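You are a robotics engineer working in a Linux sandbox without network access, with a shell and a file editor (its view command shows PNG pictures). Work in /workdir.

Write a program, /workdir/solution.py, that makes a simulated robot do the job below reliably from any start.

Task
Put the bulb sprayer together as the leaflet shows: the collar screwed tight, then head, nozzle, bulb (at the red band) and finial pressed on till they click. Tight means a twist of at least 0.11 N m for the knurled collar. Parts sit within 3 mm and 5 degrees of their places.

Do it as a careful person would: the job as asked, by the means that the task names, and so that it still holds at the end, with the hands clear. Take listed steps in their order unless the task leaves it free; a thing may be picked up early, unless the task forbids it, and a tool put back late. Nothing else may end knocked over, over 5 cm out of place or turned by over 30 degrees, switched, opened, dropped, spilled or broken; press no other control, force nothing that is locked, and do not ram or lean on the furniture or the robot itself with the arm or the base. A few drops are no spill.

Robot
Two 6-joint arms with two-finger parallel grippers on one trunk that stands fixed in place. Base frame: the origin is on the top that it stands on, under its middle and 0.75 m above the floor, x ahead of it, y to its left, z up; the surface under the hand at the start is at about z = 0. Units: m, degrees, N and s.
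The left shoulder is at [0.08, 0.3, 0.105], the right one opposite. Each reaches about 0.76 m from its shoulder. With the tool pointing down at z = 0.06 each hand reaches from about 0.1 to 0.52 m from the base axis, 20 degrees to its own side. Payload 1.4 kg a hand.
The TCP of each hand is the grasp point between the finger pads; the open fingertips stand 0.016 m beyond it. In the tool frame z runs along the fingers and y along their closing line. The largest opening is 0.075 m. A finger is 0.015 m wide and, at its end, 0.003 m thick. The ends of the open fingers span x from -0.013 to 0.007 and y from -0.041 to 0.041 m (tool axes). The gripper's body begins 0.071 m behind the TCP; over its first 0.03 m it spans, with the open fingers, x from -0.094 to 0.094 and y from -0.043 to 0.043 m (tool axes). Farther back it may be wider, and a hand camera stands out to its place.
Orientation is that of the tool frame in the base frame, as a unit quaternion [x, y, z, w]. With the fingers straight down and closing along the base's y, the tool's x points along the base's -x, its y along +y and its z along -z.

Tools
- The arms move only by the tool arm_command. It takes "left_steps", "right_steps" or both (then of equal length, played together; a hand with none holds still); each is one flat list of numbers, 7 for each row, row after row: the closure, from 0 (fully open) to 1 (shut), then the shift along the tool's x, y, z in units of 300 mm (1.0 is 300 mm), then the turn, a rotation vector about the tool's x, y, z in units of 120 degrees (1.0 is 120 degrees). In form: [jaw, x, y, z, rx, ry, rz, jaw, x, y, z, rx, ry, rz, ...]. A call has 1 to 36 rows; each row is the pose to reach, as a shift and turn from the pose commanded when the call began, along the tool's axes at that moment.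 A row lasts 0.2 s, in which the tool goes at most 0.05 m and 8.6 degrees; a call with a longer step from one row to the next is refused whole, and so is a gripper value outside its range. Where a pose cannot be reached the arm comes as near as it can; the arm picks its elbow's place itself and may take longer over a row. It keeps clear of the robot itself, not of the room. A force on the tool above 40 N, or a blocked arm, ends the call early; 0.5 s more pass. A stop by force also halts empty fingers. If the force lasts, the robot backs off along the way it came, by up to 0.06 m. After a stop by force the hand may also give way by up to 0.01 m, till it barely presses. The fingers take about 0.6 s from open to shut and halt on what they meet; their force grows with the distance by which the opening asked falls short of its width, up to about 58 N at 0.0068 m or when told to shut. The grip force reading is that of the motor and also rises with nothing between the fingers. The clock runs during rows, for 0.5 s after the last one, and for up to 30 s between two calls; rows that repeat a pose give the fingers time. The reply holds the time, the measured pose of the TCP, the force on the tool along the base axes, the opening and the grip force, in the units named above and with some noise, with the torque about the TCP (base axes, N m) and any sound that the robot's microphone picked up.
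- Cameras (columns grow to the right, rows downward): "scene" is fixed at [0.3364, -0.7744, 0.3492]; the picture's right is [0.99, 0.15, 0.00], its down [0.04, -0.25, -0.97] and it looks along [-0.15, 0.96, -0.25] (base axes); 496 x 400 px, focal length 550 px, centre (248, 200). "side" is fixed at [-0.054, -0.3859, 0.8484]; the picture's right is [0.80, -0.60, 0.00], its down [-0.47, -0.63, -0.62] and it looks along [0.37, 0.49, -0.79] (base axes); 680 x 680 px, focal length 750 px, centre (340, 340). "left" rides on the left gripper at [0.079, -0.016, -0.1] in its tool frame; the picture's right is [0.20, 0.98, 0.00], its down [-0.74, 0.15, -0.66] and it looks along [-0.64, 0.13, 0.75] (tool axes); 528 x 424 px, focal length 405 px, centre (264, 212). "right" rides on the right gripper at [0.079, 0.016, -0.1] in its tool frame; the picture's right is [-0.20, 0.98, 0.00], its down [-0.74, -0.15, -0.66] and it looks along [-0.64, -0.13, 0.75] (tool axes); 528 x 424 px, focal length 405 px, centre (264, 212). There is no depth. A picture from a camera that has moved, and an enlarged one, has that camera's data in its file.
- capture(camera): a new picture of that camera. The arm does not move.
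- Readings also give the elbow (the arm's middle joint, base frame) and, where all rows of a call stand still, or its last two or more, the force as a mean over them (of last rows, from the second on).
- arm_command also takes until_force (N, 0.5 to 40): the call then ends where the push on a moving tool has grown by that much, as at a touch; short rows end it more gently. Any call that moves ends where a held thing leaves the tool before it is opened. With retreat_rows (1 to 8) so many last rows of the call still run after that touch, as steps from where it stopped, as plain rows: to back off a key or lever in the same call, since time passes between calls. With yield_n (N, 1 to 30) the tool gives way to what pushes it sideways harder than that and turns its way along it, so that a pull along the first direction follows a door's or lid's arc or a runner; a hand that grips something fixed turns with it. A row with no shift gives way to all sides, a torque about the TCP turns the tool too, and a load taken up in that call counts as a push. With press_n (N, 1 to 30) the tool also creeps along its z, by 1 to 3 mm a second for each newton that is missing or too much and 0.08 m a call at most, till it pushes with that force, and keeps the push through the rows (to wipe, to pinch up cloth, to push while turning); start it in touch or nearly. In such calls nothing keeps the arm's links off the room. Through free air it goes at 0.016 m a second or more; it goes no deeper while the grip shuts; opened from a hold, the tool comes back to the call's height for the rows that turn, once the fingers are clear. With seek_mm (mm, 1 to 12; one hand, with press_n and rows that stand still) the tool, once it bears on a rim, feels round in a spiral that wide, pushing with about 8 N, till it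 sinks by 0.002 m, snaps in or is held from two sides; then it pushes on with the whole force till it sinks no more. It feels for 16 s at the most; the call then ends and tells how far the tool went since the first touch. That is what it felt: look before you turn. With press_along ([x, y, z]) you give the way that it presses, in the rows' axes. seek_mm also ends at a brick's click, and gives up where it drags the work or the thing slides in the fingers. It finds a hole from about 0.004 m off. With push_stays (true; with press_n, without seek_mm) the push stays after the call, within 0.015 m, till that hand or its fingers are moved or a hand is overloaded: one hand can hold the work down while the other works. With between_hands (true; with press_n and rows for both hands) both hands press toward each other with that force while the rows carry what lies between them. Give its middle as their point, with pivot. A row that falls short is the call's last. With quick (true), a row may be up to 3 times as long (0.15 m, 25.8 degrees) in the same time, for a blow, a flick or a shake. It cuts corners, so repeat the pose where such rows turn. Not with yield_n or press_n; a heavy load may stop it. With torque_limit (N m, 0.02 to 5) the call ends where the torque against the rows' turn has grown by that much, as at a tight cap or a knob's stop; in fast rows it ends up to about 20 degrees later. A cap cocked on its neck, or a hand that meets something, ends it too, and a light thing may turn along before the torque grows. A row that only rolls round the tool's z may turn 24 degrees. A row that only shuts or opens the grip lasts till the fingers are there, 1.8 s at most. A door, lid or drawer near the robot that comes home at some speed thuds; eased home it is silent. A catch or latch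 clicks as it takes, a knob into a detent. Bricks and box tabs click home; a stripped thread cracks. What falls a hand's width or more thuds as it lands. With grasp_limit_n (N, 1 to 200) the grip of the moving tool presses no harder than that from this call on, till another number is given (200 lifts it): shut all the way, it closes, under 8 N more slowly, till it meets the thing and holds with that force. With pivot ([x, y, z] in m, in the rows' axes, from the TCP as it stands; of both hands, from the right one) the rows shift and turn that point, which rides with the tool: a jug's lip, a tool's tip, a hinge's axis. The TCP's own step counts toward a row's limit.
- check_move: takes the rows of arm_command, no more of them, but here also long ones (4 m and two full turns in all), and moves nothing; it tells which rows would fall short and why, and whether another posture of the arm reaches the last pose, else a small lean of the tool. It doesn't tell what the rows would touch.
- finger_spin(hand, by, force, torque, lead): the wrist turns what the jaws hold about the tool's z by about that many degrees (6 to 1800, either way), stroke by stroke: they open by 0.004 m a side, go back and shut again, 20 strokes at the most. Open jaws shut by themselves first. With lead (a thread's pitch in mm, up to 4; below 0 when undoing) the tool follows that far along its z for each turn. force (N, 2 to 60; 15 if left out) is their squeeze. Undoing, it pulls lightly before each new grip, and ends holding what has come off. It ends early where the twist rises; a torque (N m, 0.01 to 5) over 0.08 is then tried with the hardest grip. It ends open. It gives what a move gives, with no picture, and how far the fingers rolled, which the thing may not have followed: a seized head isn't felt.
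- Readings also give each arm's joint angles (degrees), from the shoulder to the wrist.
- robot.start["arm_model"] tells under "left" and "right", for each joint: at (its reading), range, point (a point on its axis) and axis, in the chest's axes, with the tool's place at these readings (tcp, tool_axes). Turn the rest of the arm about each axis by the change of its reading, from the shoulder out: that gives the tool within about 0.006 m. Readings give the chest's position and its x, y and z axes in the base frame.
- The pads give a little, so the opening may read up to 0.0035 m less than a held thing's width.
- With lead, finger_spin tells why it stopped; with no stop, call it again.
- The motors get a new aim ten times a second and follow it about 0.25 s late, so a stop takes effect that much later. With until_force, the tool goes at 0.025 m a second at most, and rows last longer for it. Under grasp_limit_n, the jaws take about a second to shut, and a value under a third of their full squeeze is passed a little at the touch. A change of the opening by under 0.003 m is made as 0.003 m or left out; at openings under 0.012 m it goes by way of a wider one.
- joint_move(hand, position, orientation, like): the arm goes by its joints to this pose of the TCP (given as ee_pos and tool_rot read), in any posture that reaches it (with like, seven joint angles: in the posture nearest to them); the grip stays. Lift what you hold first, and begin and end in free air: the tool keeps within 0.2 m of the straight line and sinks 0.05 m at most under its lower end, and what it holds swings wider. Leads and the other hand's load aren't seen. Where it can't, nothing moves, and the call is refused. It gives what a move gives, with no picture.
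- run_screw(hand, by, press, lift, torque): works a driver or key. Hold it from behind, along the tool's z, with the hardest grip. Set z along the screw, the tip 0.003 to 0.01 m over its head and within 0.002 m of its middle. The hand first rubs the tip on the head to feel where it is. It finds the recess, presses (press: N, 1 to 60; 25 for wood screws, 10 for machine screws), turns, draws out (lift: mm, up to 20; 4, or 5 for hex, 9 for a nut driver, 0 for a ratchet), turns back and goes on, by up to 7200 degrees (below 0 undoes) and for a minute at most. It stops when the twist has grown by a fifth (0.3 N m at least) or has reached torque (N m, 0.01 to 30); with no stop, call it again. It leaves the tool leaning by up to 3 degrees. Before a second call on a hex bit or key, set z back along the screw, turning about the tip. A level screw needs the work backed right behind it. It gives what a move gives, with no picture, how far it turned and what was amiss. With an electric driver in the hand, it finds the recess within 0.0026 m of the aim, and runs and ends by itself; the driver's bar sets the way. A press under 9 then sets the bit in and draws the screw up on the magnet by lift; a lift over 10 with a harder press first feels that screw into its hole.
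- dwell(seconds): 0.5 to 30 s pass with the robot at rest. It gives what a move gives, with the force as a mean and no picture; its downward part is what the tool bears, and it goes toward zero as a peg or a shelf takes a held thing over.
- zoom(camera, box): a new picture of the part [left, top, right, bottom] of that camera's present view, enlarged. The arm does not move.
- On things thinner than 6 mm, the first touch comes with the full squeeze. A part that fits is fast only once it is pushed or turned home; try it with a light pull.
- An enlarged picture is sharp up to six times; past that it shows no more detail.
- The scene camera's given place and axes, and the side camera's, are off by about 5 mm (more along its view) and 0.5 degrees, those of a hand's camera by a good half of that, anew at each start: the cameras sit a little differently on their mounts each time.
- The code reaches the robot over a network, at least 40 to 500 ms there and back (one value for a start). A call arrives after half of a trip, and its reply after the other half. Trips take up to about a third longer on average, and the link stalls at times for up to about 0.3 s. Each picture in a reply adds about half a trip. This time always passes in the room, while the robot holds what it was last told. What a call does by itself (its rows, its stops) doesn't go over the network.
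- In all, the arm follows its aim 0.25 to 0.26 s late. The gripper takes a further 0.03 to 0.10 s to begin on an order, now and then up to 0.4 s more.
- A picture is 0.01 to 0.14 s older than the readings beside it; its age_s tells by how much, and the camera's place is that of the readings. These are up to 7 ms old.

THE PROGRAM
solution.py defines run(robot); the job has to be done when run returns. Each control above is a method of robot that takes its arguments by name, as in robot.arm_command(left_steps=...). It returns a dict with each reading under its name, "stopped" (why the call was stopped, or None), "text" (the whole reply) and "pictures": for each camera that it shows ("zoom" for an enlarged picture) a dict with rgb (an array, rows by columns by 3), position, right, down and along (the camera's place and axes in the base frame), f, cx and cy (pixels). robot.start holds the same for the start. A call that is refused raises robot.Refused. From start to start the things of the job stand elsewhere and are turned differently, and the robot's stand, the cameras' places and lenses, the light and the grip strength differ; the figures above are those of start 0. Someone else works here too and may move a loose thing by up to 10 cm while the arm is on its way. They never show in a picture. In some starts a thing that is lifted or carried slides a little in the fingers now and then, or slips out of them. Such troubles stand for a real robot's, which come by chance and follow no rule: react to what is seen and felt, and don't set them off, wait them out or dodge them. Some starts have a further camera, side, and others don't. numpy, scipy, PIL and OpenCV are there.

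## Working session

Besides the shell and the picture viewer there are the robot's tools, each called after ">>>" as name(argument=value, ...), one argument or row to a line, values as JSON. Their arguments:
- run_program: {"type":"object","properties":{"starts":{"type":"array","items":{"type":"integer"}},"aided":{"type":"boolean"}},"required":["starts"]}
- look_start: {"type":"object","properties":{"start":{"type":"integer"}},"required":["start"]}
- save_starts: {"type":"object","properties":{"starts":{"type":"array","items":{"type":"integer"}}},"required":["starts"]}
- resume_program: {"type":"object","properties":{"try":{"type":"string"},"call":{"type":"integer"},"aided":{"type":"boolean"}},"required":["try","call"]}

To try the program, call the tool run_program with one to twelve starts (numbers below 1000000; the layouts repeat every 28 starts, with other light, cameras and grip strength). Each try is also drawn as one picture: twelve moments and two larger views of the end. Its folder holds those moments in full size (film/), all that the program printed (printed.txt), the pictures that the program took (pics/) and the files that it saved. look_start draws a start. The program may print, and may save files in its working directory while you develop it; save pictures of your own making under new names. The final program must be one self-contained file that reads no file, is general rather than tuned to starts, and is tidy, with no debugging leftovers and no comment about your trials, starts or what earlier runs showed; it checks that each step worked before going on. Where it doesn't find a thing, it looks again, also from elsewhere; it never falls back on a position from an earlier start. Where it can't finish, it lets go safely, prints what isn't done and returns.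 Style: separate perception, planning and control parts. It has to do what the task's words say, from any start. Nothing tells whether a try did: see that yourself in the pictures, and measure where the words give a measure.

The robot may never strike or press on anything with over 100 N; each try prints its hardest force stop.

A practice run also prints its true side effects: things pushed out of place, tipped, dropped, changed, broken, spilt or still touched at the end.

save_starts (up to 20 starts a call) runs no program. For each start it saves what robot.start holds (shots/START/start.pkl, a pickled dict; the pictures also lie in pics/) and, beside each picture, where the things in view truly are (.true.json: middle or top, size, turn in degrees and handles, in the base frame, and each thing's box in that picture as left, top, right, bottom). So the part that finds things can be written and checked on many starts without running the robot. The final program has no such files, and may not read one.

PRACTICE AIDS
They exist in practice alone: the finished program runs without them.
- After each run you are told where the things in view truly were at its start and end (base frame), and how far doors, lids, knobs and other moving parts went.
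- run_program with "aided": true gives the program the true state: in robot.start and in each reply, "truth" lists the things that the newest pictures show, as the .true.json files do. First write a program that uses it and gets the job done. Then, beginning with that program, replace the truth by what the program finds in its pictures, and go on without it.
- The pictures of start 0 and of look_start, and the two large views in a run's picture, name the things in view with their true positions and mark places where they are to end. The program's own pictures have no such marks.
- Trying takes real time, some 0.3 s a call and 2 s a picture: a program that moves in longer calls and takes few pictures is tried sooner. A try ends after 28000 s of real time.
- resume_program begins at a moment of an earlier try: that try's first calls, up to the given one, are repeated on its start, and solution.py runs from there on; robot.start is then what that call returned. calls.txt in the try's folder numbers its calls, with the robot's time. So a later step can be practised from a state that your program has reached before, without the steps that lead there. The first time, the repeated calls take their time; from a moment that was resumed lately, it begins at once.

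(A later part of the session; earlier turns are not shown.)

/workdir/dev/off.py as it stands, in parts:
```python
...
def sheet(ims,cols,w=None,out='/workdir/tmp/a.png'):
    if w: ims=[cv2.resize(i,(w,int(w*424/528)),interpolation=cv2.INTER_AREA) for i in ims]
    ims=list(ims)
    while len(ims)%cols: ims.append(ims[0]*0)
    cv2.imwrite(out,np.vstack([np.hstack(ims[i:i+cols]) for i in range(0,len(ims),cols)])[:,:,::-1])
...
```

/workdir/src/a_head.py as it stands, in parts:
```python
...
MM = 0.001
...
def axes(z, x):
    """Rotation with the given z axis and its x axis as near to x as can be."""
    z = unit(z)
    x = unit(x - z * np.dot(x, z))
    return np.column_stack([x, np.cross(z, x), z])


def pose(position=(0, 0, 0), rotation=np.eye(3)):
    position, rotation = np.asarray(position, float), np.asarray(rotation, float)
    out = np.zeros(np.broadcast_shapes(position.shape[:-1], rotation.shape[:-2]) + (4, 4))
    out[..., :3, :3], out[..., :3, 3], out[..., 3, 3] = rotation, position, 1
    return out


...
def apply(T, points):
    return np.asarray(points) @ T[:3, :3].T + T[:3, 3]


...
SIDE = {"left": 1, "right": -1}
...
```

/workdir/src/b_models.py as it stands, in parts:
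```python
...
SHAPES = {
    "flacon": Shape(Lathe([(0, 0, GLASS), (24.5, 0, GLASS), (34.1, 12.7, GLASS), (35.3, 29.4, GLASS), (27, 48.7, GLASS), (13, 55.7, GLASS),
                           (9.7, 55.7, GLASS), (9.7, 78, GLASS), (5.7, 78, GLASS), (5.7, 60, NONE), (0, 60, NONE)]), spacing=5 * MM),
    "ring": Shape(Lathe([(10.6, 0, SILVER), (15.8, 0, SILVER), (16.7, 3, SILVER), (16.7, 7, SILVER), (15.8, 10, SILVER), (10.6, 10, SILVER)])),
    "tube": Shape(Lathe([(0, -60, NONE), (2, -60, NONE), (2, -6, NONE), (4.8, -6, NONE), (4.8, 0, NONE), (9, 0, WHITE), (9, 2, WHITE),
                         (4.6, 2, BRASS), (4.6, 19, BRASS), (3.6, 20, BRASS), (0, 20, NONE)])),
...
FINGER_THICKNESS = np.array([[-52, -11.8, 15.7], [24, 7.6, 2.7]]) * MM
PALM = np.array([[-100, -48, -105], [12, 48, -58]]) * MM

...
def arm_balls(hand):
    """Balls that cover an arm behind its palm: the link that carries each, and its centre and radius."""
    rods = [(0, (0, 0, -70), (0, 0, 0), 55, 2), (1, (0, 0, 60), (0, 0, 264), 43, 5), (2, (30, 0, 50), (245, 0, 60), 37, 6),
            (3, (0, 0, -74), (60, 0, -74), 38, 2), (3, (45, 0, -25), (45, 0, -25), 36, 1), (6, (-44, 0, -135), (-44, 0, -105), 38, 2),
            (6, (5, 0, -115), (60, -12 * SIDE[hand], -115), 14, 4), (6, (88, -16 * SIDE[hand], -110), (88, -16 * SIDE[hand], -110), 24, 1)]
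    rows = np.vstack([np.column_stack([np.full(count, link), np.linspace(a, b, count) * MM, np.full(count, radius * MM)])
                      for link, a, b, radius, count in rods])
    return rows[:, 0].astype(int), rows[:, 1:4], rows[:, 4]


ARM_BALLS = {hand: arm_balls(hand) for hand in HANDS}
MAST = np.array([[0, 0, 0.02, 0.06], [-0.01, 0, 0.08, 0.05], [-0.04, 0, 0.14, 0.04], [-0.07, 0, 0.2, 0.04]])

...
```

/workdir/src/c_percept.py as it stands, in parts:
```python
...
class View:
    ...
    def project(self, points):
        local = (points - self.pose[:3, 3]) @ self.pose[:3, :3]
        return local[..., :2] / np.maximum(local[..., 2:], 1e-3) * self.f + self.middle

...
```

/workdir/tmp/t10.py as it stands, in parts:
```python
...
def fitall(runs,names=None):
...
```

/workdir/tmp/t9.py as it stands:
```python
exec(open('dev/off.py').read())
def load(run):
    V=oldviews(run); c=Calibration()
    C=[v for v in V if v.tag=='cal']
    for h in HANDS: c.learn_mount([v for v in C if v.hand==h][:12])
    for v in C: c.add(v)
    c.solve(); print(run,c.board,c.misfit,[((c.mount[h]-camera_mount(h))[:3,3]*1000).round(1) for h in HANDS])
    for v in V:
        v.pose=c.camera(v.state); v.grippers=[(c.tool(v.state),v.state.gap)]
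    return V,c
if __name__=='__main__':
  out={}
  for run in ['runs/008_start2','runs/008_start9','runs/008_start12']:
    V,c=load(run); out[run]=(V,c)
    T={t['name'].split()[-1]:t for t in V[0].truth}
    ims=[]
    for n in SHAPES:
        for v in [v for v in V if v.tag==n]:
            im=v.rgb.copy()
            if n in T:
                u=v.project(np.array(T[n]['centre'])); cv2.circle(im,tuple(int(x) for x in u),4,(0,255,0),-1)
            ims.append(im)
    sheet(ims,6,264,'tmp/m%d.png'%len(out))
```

View /workdir/tmp/a.png

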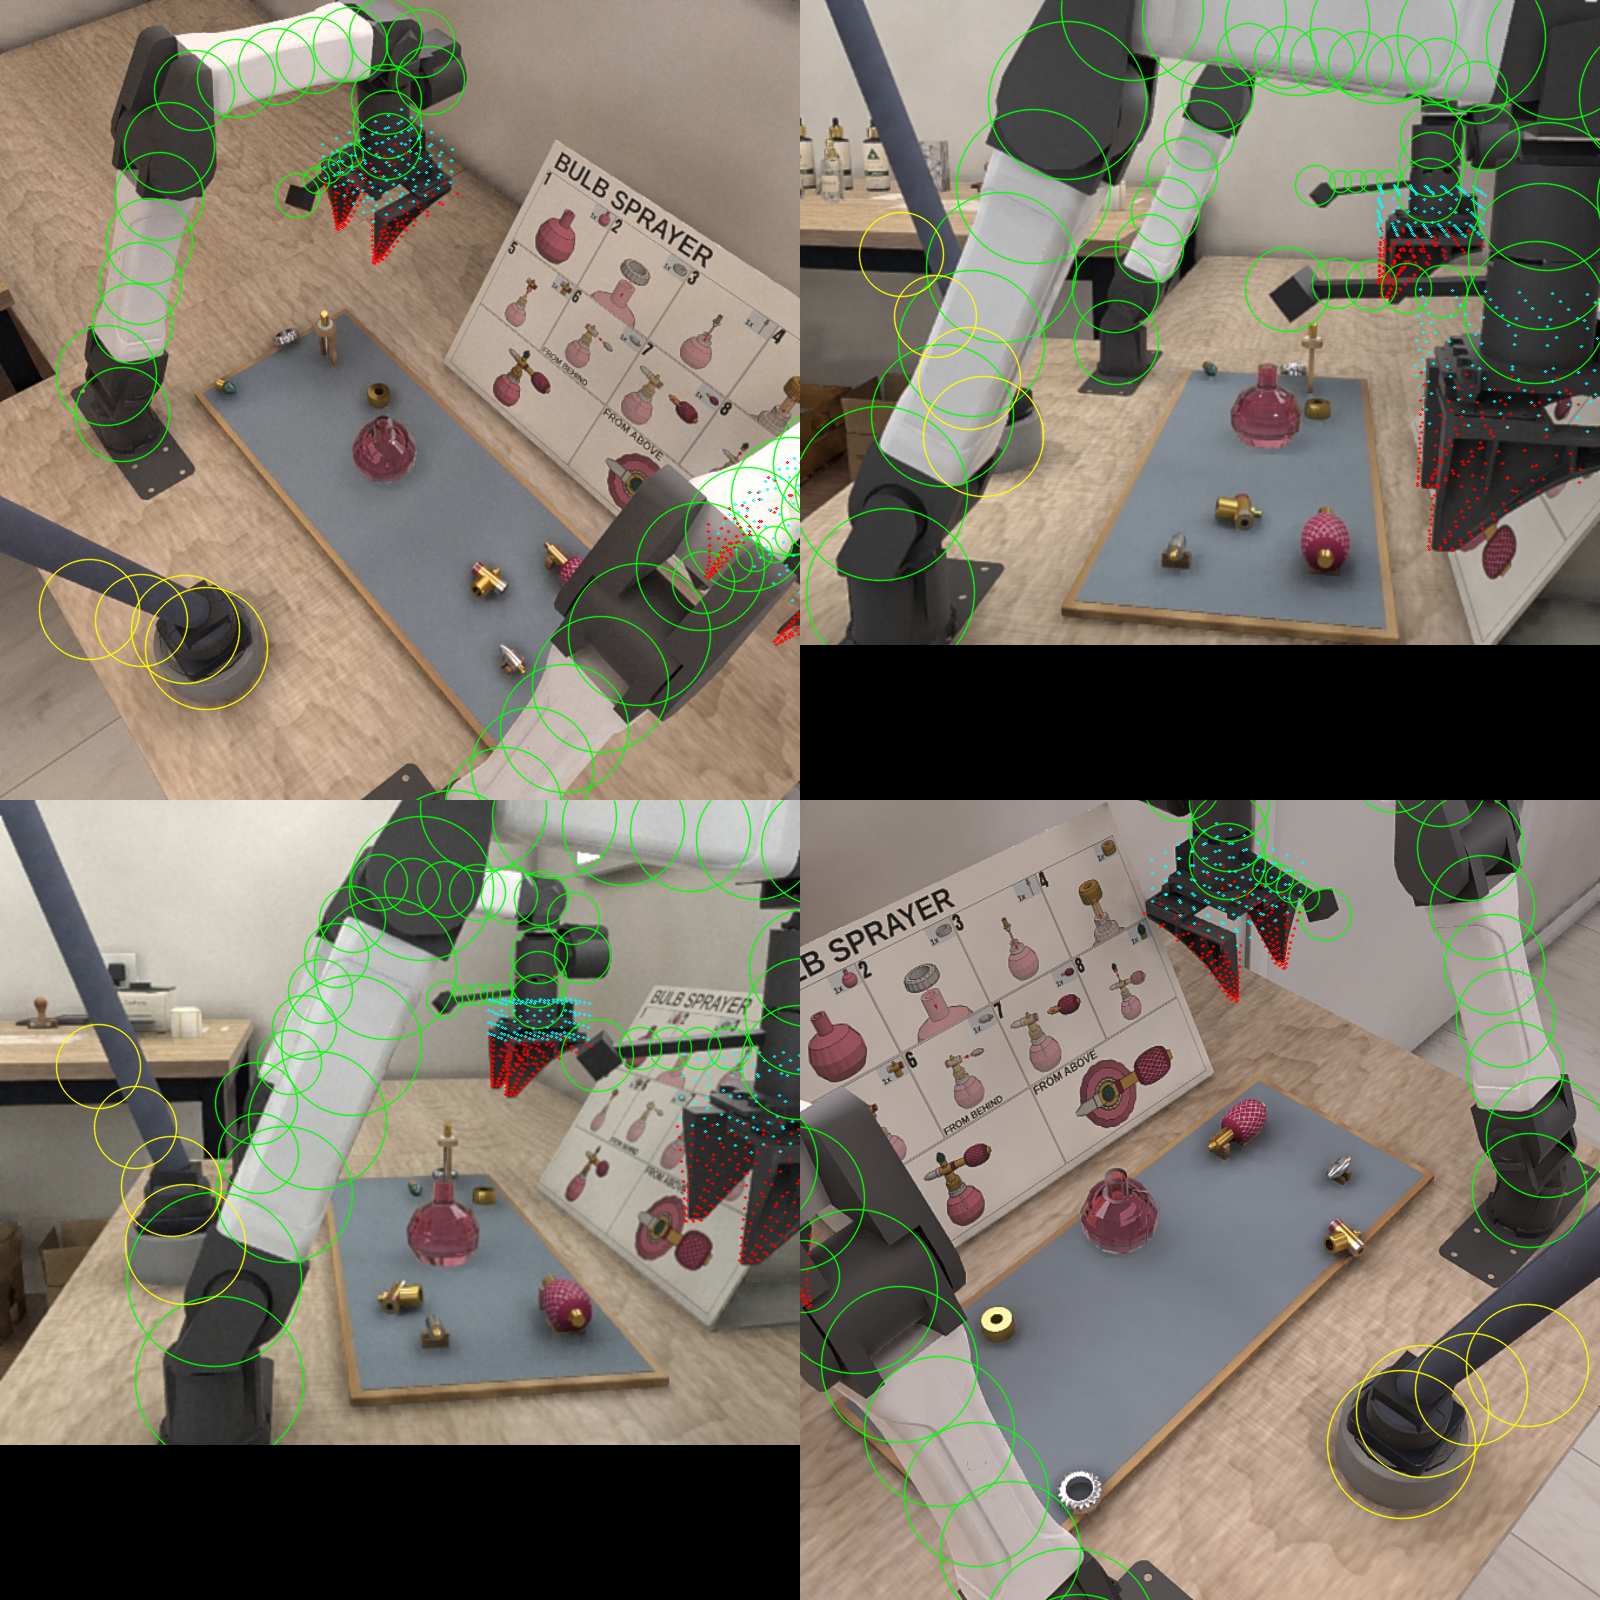

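```bash
cd /workdir; python3 - <<'EOF'
s=open('/workdir/src/b_models.py').read()
s=s.replace("(6, (5, 0, -115), (60, -12 * SIDE[hand], -115), 14, 4), (6, (88, -16 * SIDE[hand], -110), (88, -16 * SIDE[hand], -110), 24, 1)]","(6, (0, 0, -108), (60, -12 * SIDE[hand], -108), 14, 4), (6, (86, -16 * SIDE[hand], -104), (86, -16 * SIDE[hand], -104), 23, 1)]")
s=s.replace("(2, (30, 0, 50), (245, 0, 60), 37, 6),","(2, (5, 0, 25), (5, 0, 25), 55, 1),\n            (2, (70, 0, 60), (245, 0, 60), 37, 5),")
s=s.replace("(6, (-44, 0, -135), (-44, 0, -105), 38, 2)","(6, (-44, 0, -135), (-44, 0, -100), 38, 2)")
s=s.replace("[[-100, -48, -105], [12, 48, -58]]","[[-100, -48, -85], [10, 48, -55]]").replace("[-0.04, 0, 0.14, 0.04], [-0.07, 0, 0.2, 0.04]","[-0.03, 0, 0.14, 0.04], [-0.055, 0, 0.2, 0.04]")
open('/workdir/src/b_models.py','w').write(s)
EOF
cat > tmp/t16.py <<'EOF'
sys_argv=1
import sys; sys.argv=sys.argv[:1]
exec(open('tmp/t10.py').read())
res=fitall(['runs/008_start9'],['tube','nozzle','bulb']); ims=[]
nom={'tube':pose(np.array([45,220,63])*MM),'nozzle':pose(np.array([-45,-211-17,14])*MM,axes(Y,Z)),'bulb':pose(np.array([65,-184+41.5,20])*MM,axes(-Y,Z))}
BOXES=[((42, 207, 0), (48, 213, 56)), ((42, 227, 0), (48, 233, 56)), ((33, 208, 56), (57, 232, 63)),((-55, -219, 0), (-35, -205, 11)), ((54, -163, 0), (76, -155, 17)), ((50, -210, 0), (80, -184, 6))]
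for (r,n),(b,W) in res.items():
    B=pose(apply(b.pose,SHAPES[n].centre)-apply(nom[n],SHAPES[n].centre))
    for v in W:
        im=v.rgb.copy()
        for lo,hi in BOXES:
            C=np.array(list(itertools.product(*zip(lo,hi))))*MM; u=v.project(apply(B,C))
            for i in range(8):
                for k in (1,2,4):
                    if not i&k and np.abs(u).max()<3000: cv2.line(im,tuple(np.rint(u[i]).astype(int).tolist()),tuple(np.rint(u[i|k]).astype(int).tolist()),(0,255,0),1,cv2.LINE_AA)
        ims.append(im)
sheet(ims,3)
EOF
python3 tmp/t16.py
```

```text
runs/008_start9 [0.2631 0.0009 0.1364] 0.23042449696342313 [array([ 1.8, -0.8, -1.5]), array([ 1.4, -1. ,  0.8])]Traceback (most recent call last):
  File "/workdir/tmp/t16.py", line 4, in <module>
    res=fitall(['runs/008_start9'],['tube','nozzle','bulb']); ims=[]
  File "<string>", line 24, in fitall
  File "/workdir/src/c_percept.py", line 201, in fit_bodies
    outline = Outline(view, body, solids, count)
  File "/workdir/src/c_percept.py", line 124, in __init__
    rows = rows[~hidden(view, rows[:, :3], solids)]
                 ~~~~~~^^^^^^^^^^^^^^^^^^^^^^^^^^^
  File "/workdir/src/c_percept.py", line 87, in hidden
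    out |= inside_fingers((path - T[:3, 3]) @ T[:3, :3], gap, 0.5 * MM).any(1)
           ^^^^^^^^^^^^^^
NameError: name 'inside_fingers' is not defined
```

View /workdir/tmp/a.png

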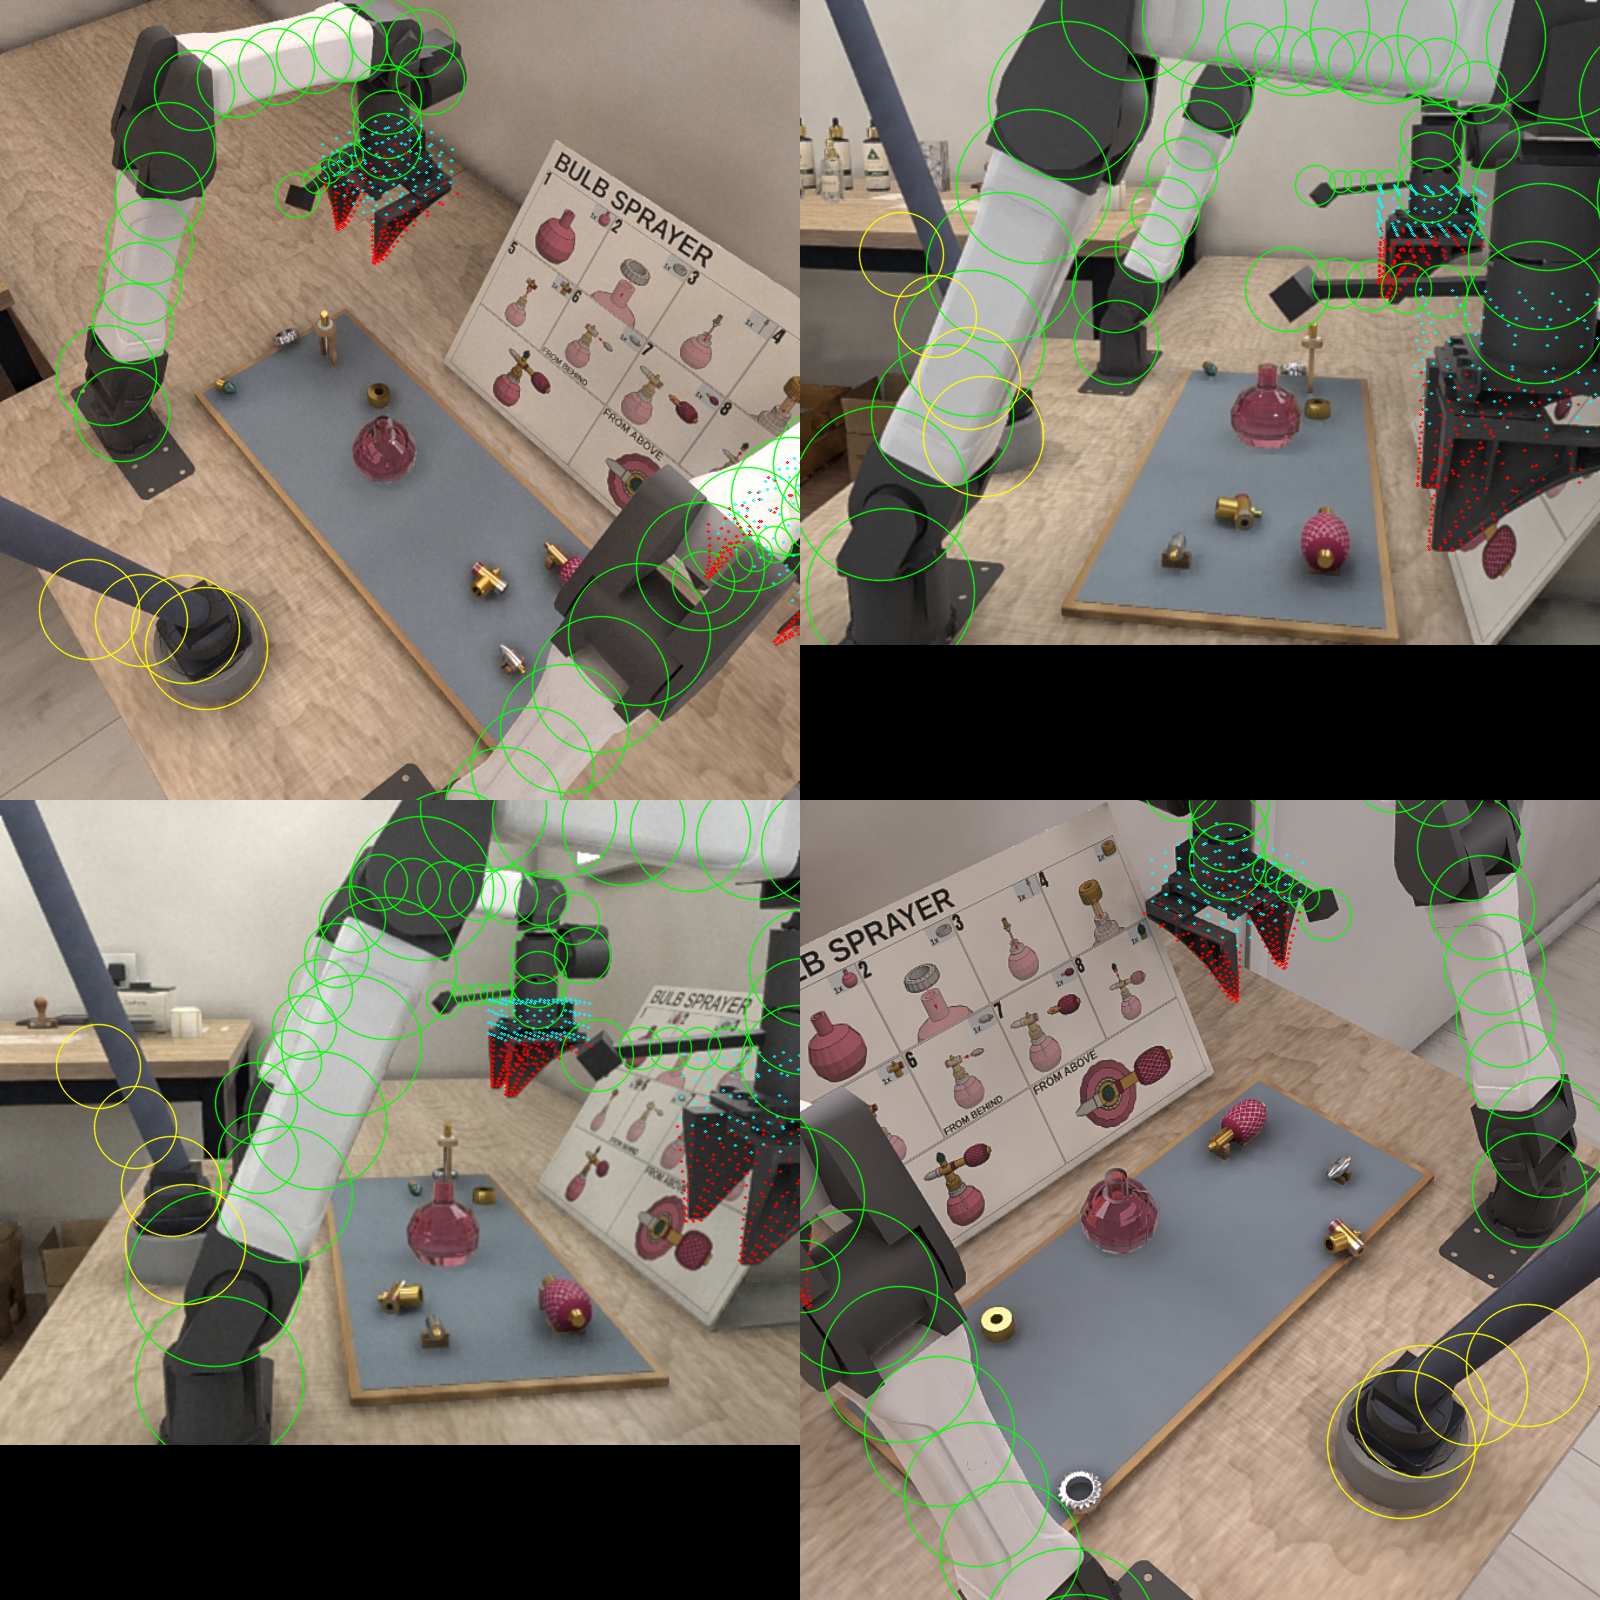

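```bash
cd /workdir && ls src dev tmp runs && wc -l src/*.py && cat src/a_head.py
```

```text
dev:
base0.py
base1.py
kin.py
mk.sh
off.py
x1.py

runs:
003_start2
004_start0
004_start4
005_start0
006_start0
007_start0
007_start12
007_start9
008_start12
008_start2
008_start9
009_start9
010_start0
010_start1
011_start0

src:
a_head.py
b_models.py
c_percept.py
d_calib.py

tmp:
a.png
am.py
b.png
cal.py
d1.txt
d2.txt
dims.py
fing.py
m0.png
m1.png
m2.png
m3.png
mm.py
mont.py
rect.py
summ.py
t1.py
t10.py
t11.py
t12.py
t13.py
t14.py
t15.py
t16.py
t2.py
t3.py
t4.py
t5.py
t6.py
t7.py
t8.py
t9.py
  176 src/a_head.py
  210 src/b_models.py
  238 src/c_percept.py
  183 src/d_calib.py
  807 total
"""Puts the bulb sprayer together: ring, dip tube, collar, head, nozzle, bulb, finial.

Sections: geometry and kinematics, models of the parts, perception, planning, control, the job.
Lengths are in metres and angles in degrees unless a name or comment says otherwise.
A pose is a 4 x 4 matrix in the base frame.
"""
import itertools
from dataclasses import dataclass, field

import cv2
import numpy as np
from scipy.spatial.transform import Rotation

cv2.setNumThreads(1)

MM = 0.001
X, Y, Z = np.eye(3)
HANDS = ("left", "right")


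class Failed(Exception):
    """A step did not work."""


# ======================================================================================
# Geometry and kinematics
# ======================================================================================

def norm(v):
    return np.linalg.norm(v, axis=-1)


def unit(v):
    v = np.asarray(v, float)
    return v / np.maximum(norm(v), 1e-12)[..., None]


def angle_between(a, b):
    return float(np.degrees(np.arccos(np.clip(unit(a) @ unit(b), -1, 1))))


def turn(axis, degrees):
    """Rotation matrix (or a stack of them) about an axis."""
    return Rotation.from_rotvec(np.multiply.outer(np.radians(degrees), unit(axis))).as_matrix()


def turn_between(a, b):
    """The smallest rotation that takes direction a to direction b."""
    axis = np.cross(a, b)
    return turn(axis, angle_between(a, b)) if norm(axis) > 1e-9 else np.eye(3)


def axes(z, x):
    """Rotation with the given z axis and its x axis as near to x as can be."""
    z = unit(z)
    x = unit(x - z * np.dot(x, z))
    return np.column_stack([x, np.cross(z, x), z])


def pose(position=(0, 0, 0), rotation=np.eye(3)):
    position, rotation = np.asarray(position, float), np.asarray(rotation, float)
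    out = np.zeros(np.broadcast_shapes(position.shape[:-1], rotation.shape[:-2]) + (4, 4))
    out[..., :3, :3], out[..., :3, 3], out[..., 3, 3] = rotation, position, 1
    return out


inverse = np.linalg.inv


def apply(T, points):
    return np.asarray(points) @ T[:3, :3].T + T[:3, 3]


def shifted(T, shift):
    out = np.array(T)
    out[..., :3, 3] += shift
    return out


def twisted(T, twist, centre):
    """The pose turned about a centre by twist[3:] (radians) and shifted by twist[:3]."""
    R = Rotation.from_rotvec(twist[3:]).as_matrix()
    return pose(centre + twist[:3] + R @ (T[:3, 3] - centre), R @ T[:3, :3])


def twist_between(A, B, centre):
    """The twist about a centre that takes pose A to pose B."""
    D = B @ inverse(A)
    return np.r_[apply(D, centre) - centre, Rotation.from_matrix(D[:3, :3]).as_rotvec()]


def line_between(A, B, step=0.02, step_angle=6.0):
    """Poses on the straight way from A (left out) to B."""
    twist = twist_between(A, B, A[:3, 3])
    count = max(1, int(np.ceil(max(norm(twist[:3]) / step, np.degrees(norm(twist[3:])) / step_angle))))
    return np.array([twisted(A, twist * k / count, A[:3, 3]) for k in range(1, count + 1)])


SIDE = {"left": 1, "right": -1}
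BASE = {hand: np.array([0.06, 0.3 * side, 0.105]) for hand, side in SIDE.items()}
SHOULDER_OFFSET, UPPER_ARM, FOREARM, WRIST_DROP = 0.02, 0.264, np.array([0.245, 0, 0.06]), 0.074
WRIST_TO_TCP = np.array([0.044, 0, 0.1662])
JOINT_LOW = np.array([-148, -88, 2, -88, 2, -118.0])
JOINT_HIGH = np.array([173, 118, 175, 88, 178, 118.0])
DOWN = np.diag([-1.0, 1, -1])


def chain(hand, q):
    """Frames of the six links and of the tool for joint angles q (..., 6)."""
    q, side = np.asarray(q, float), SIDE[hand]
    steps = [(BASE[hand], Z, -side * q[..., 0]), (X * SHOULDER_OFFSET, Y, q[..., 1]),
             (Z * UPPER_ARM, Y, q[..., 2] - 90), (FOREARM, Y, q[..., 3] - 90),
             (-Z * WRIST_DROP, X, side * (q[..., 4] - 90)), (0 * Z, Z, side * q[..., 5])]
    frames, T = [], np.eye(4)
    for offset, axis, angle in steps:
        T = T @ pose(offset, turn(axis, angle))
        frames.append(T)
    return frames + [T @ pose(DOWN @ WRIST_TO_TCP, DOWN)]


def forward(hand, q):
    return chain(hand, q)[-1]


def solve_joints(hand, T):
    """Joint angles for tool poses (..., 4, 4); NaN where the arm is too short."""
    side, R = SIDE[hand], T[..., :3, :3]
    wrist = T[..., :3, 3] - R @ WRIST_TO_TCP - BASE[hand]
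    swing = np.degrees(np.arctan2(wrist[..., 1], wrist[..., 0]))
    M = turn(Z, -swing) @ R @ DOWN
    pitch = np.arctan2(M[..., 0, 2], M[..., 2, 2])
    lean = -np.degrees(np.arcsin(np.clip(M[..., 1, 2], -1, 1)))
    roll = np.degrees(np.arctan2(M[..., 1, 0], M[..., 1, 1]))
    out = norm(wrist[..., :2]) - SHOULDER_OFFSET + WRIST_DROP * np.sin(pitch)
    up = wrist[..., 2] + WRIST_DROP * np.cos(pitch)
    fore = norm(FOREARM)
    cosine = (out ** 2 + up ** 2 - UPPER_ARM ** 2 - fore ** 2) / (2 * UPPER_ARM * fore)
    bend = np.arccos(np.where(np.abs(cosine) < 1, cosine, np.nan))
    shoulder = np.degrees(np.arctan2(out, up) - np.arctan2(fore * np.sin(bend), UPPER_ARM + fore * np.cos(bend)))
    elbow = np.degrees(bend + np.arctan2(FOREARM[2], FOREARM[0]))
    return np.stack([-side * swing, shoulder, elbow, np.degrees(pitch) + 180 - shoulder - elbow,
                     90 + side * lean, side * roll], axis=-1)


def joint_margin(q):
    """Degrees to the nearest joint stop; the elbow counts as stopped before it is straight."""
    low = np.maximum(JOINT_LOW, [-999, -999, 28, -999, -999, -999])
    return np.nan_to_num(np.minimum(q - low, JOINT_HIGH - q).min(axis=-1), nan=-99)


def jacobian(hand, q):
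    """Twist of the tool about its TCP for each radian of each joint."""
    frames, side = chain(hand, q), SIDE[hand]
    spins = np.array([T[:3, :3] @ a for T, a in zip(frames, (-side * Z, Y, Y, Y, side * X, side * Z))])
    levers = frames[-1][:3, 3] - np.array([T[:3, 3] for T in frames[:6]])
    return np.hstack([np.cross(spins, levers), spins]).T, frames


LINK_MASSES = [(1, 1.2, (0, 0, 0.13)), (2, 1.0, (0.12, 0, 0.03)), (3, 0.45, (0.04, 0, -0.074)), (5, 0.7, (0, 0, -0.06))]


def gravity_torques(J, frames):
    """Torque (N m) that the arm's own weight puts on each joint."""
    torque = np.zeros(6)
    for link, mass, centre in LINK_MASSES:
        lever = apply(frames[link], centre) - frames[-1][:3, 3]
        torque[:link + 1] -= 9.81 * mass * (J[2] + np.cross(J[3:].T, lever)[:, 2])[:link + 1]
    return torque


def camera_mount(hand):
    """Nominal pose of a hand's camera (x right, y down, z along) in the tool frame."""
    side = SIDE[hand]
    return pose([0.0787, -0.0164 * side, -0.1003], axes([-0.6427, 0.1332 * side, 0.7545], np.array([0.2031 * side, 0.9792, 0])))
```

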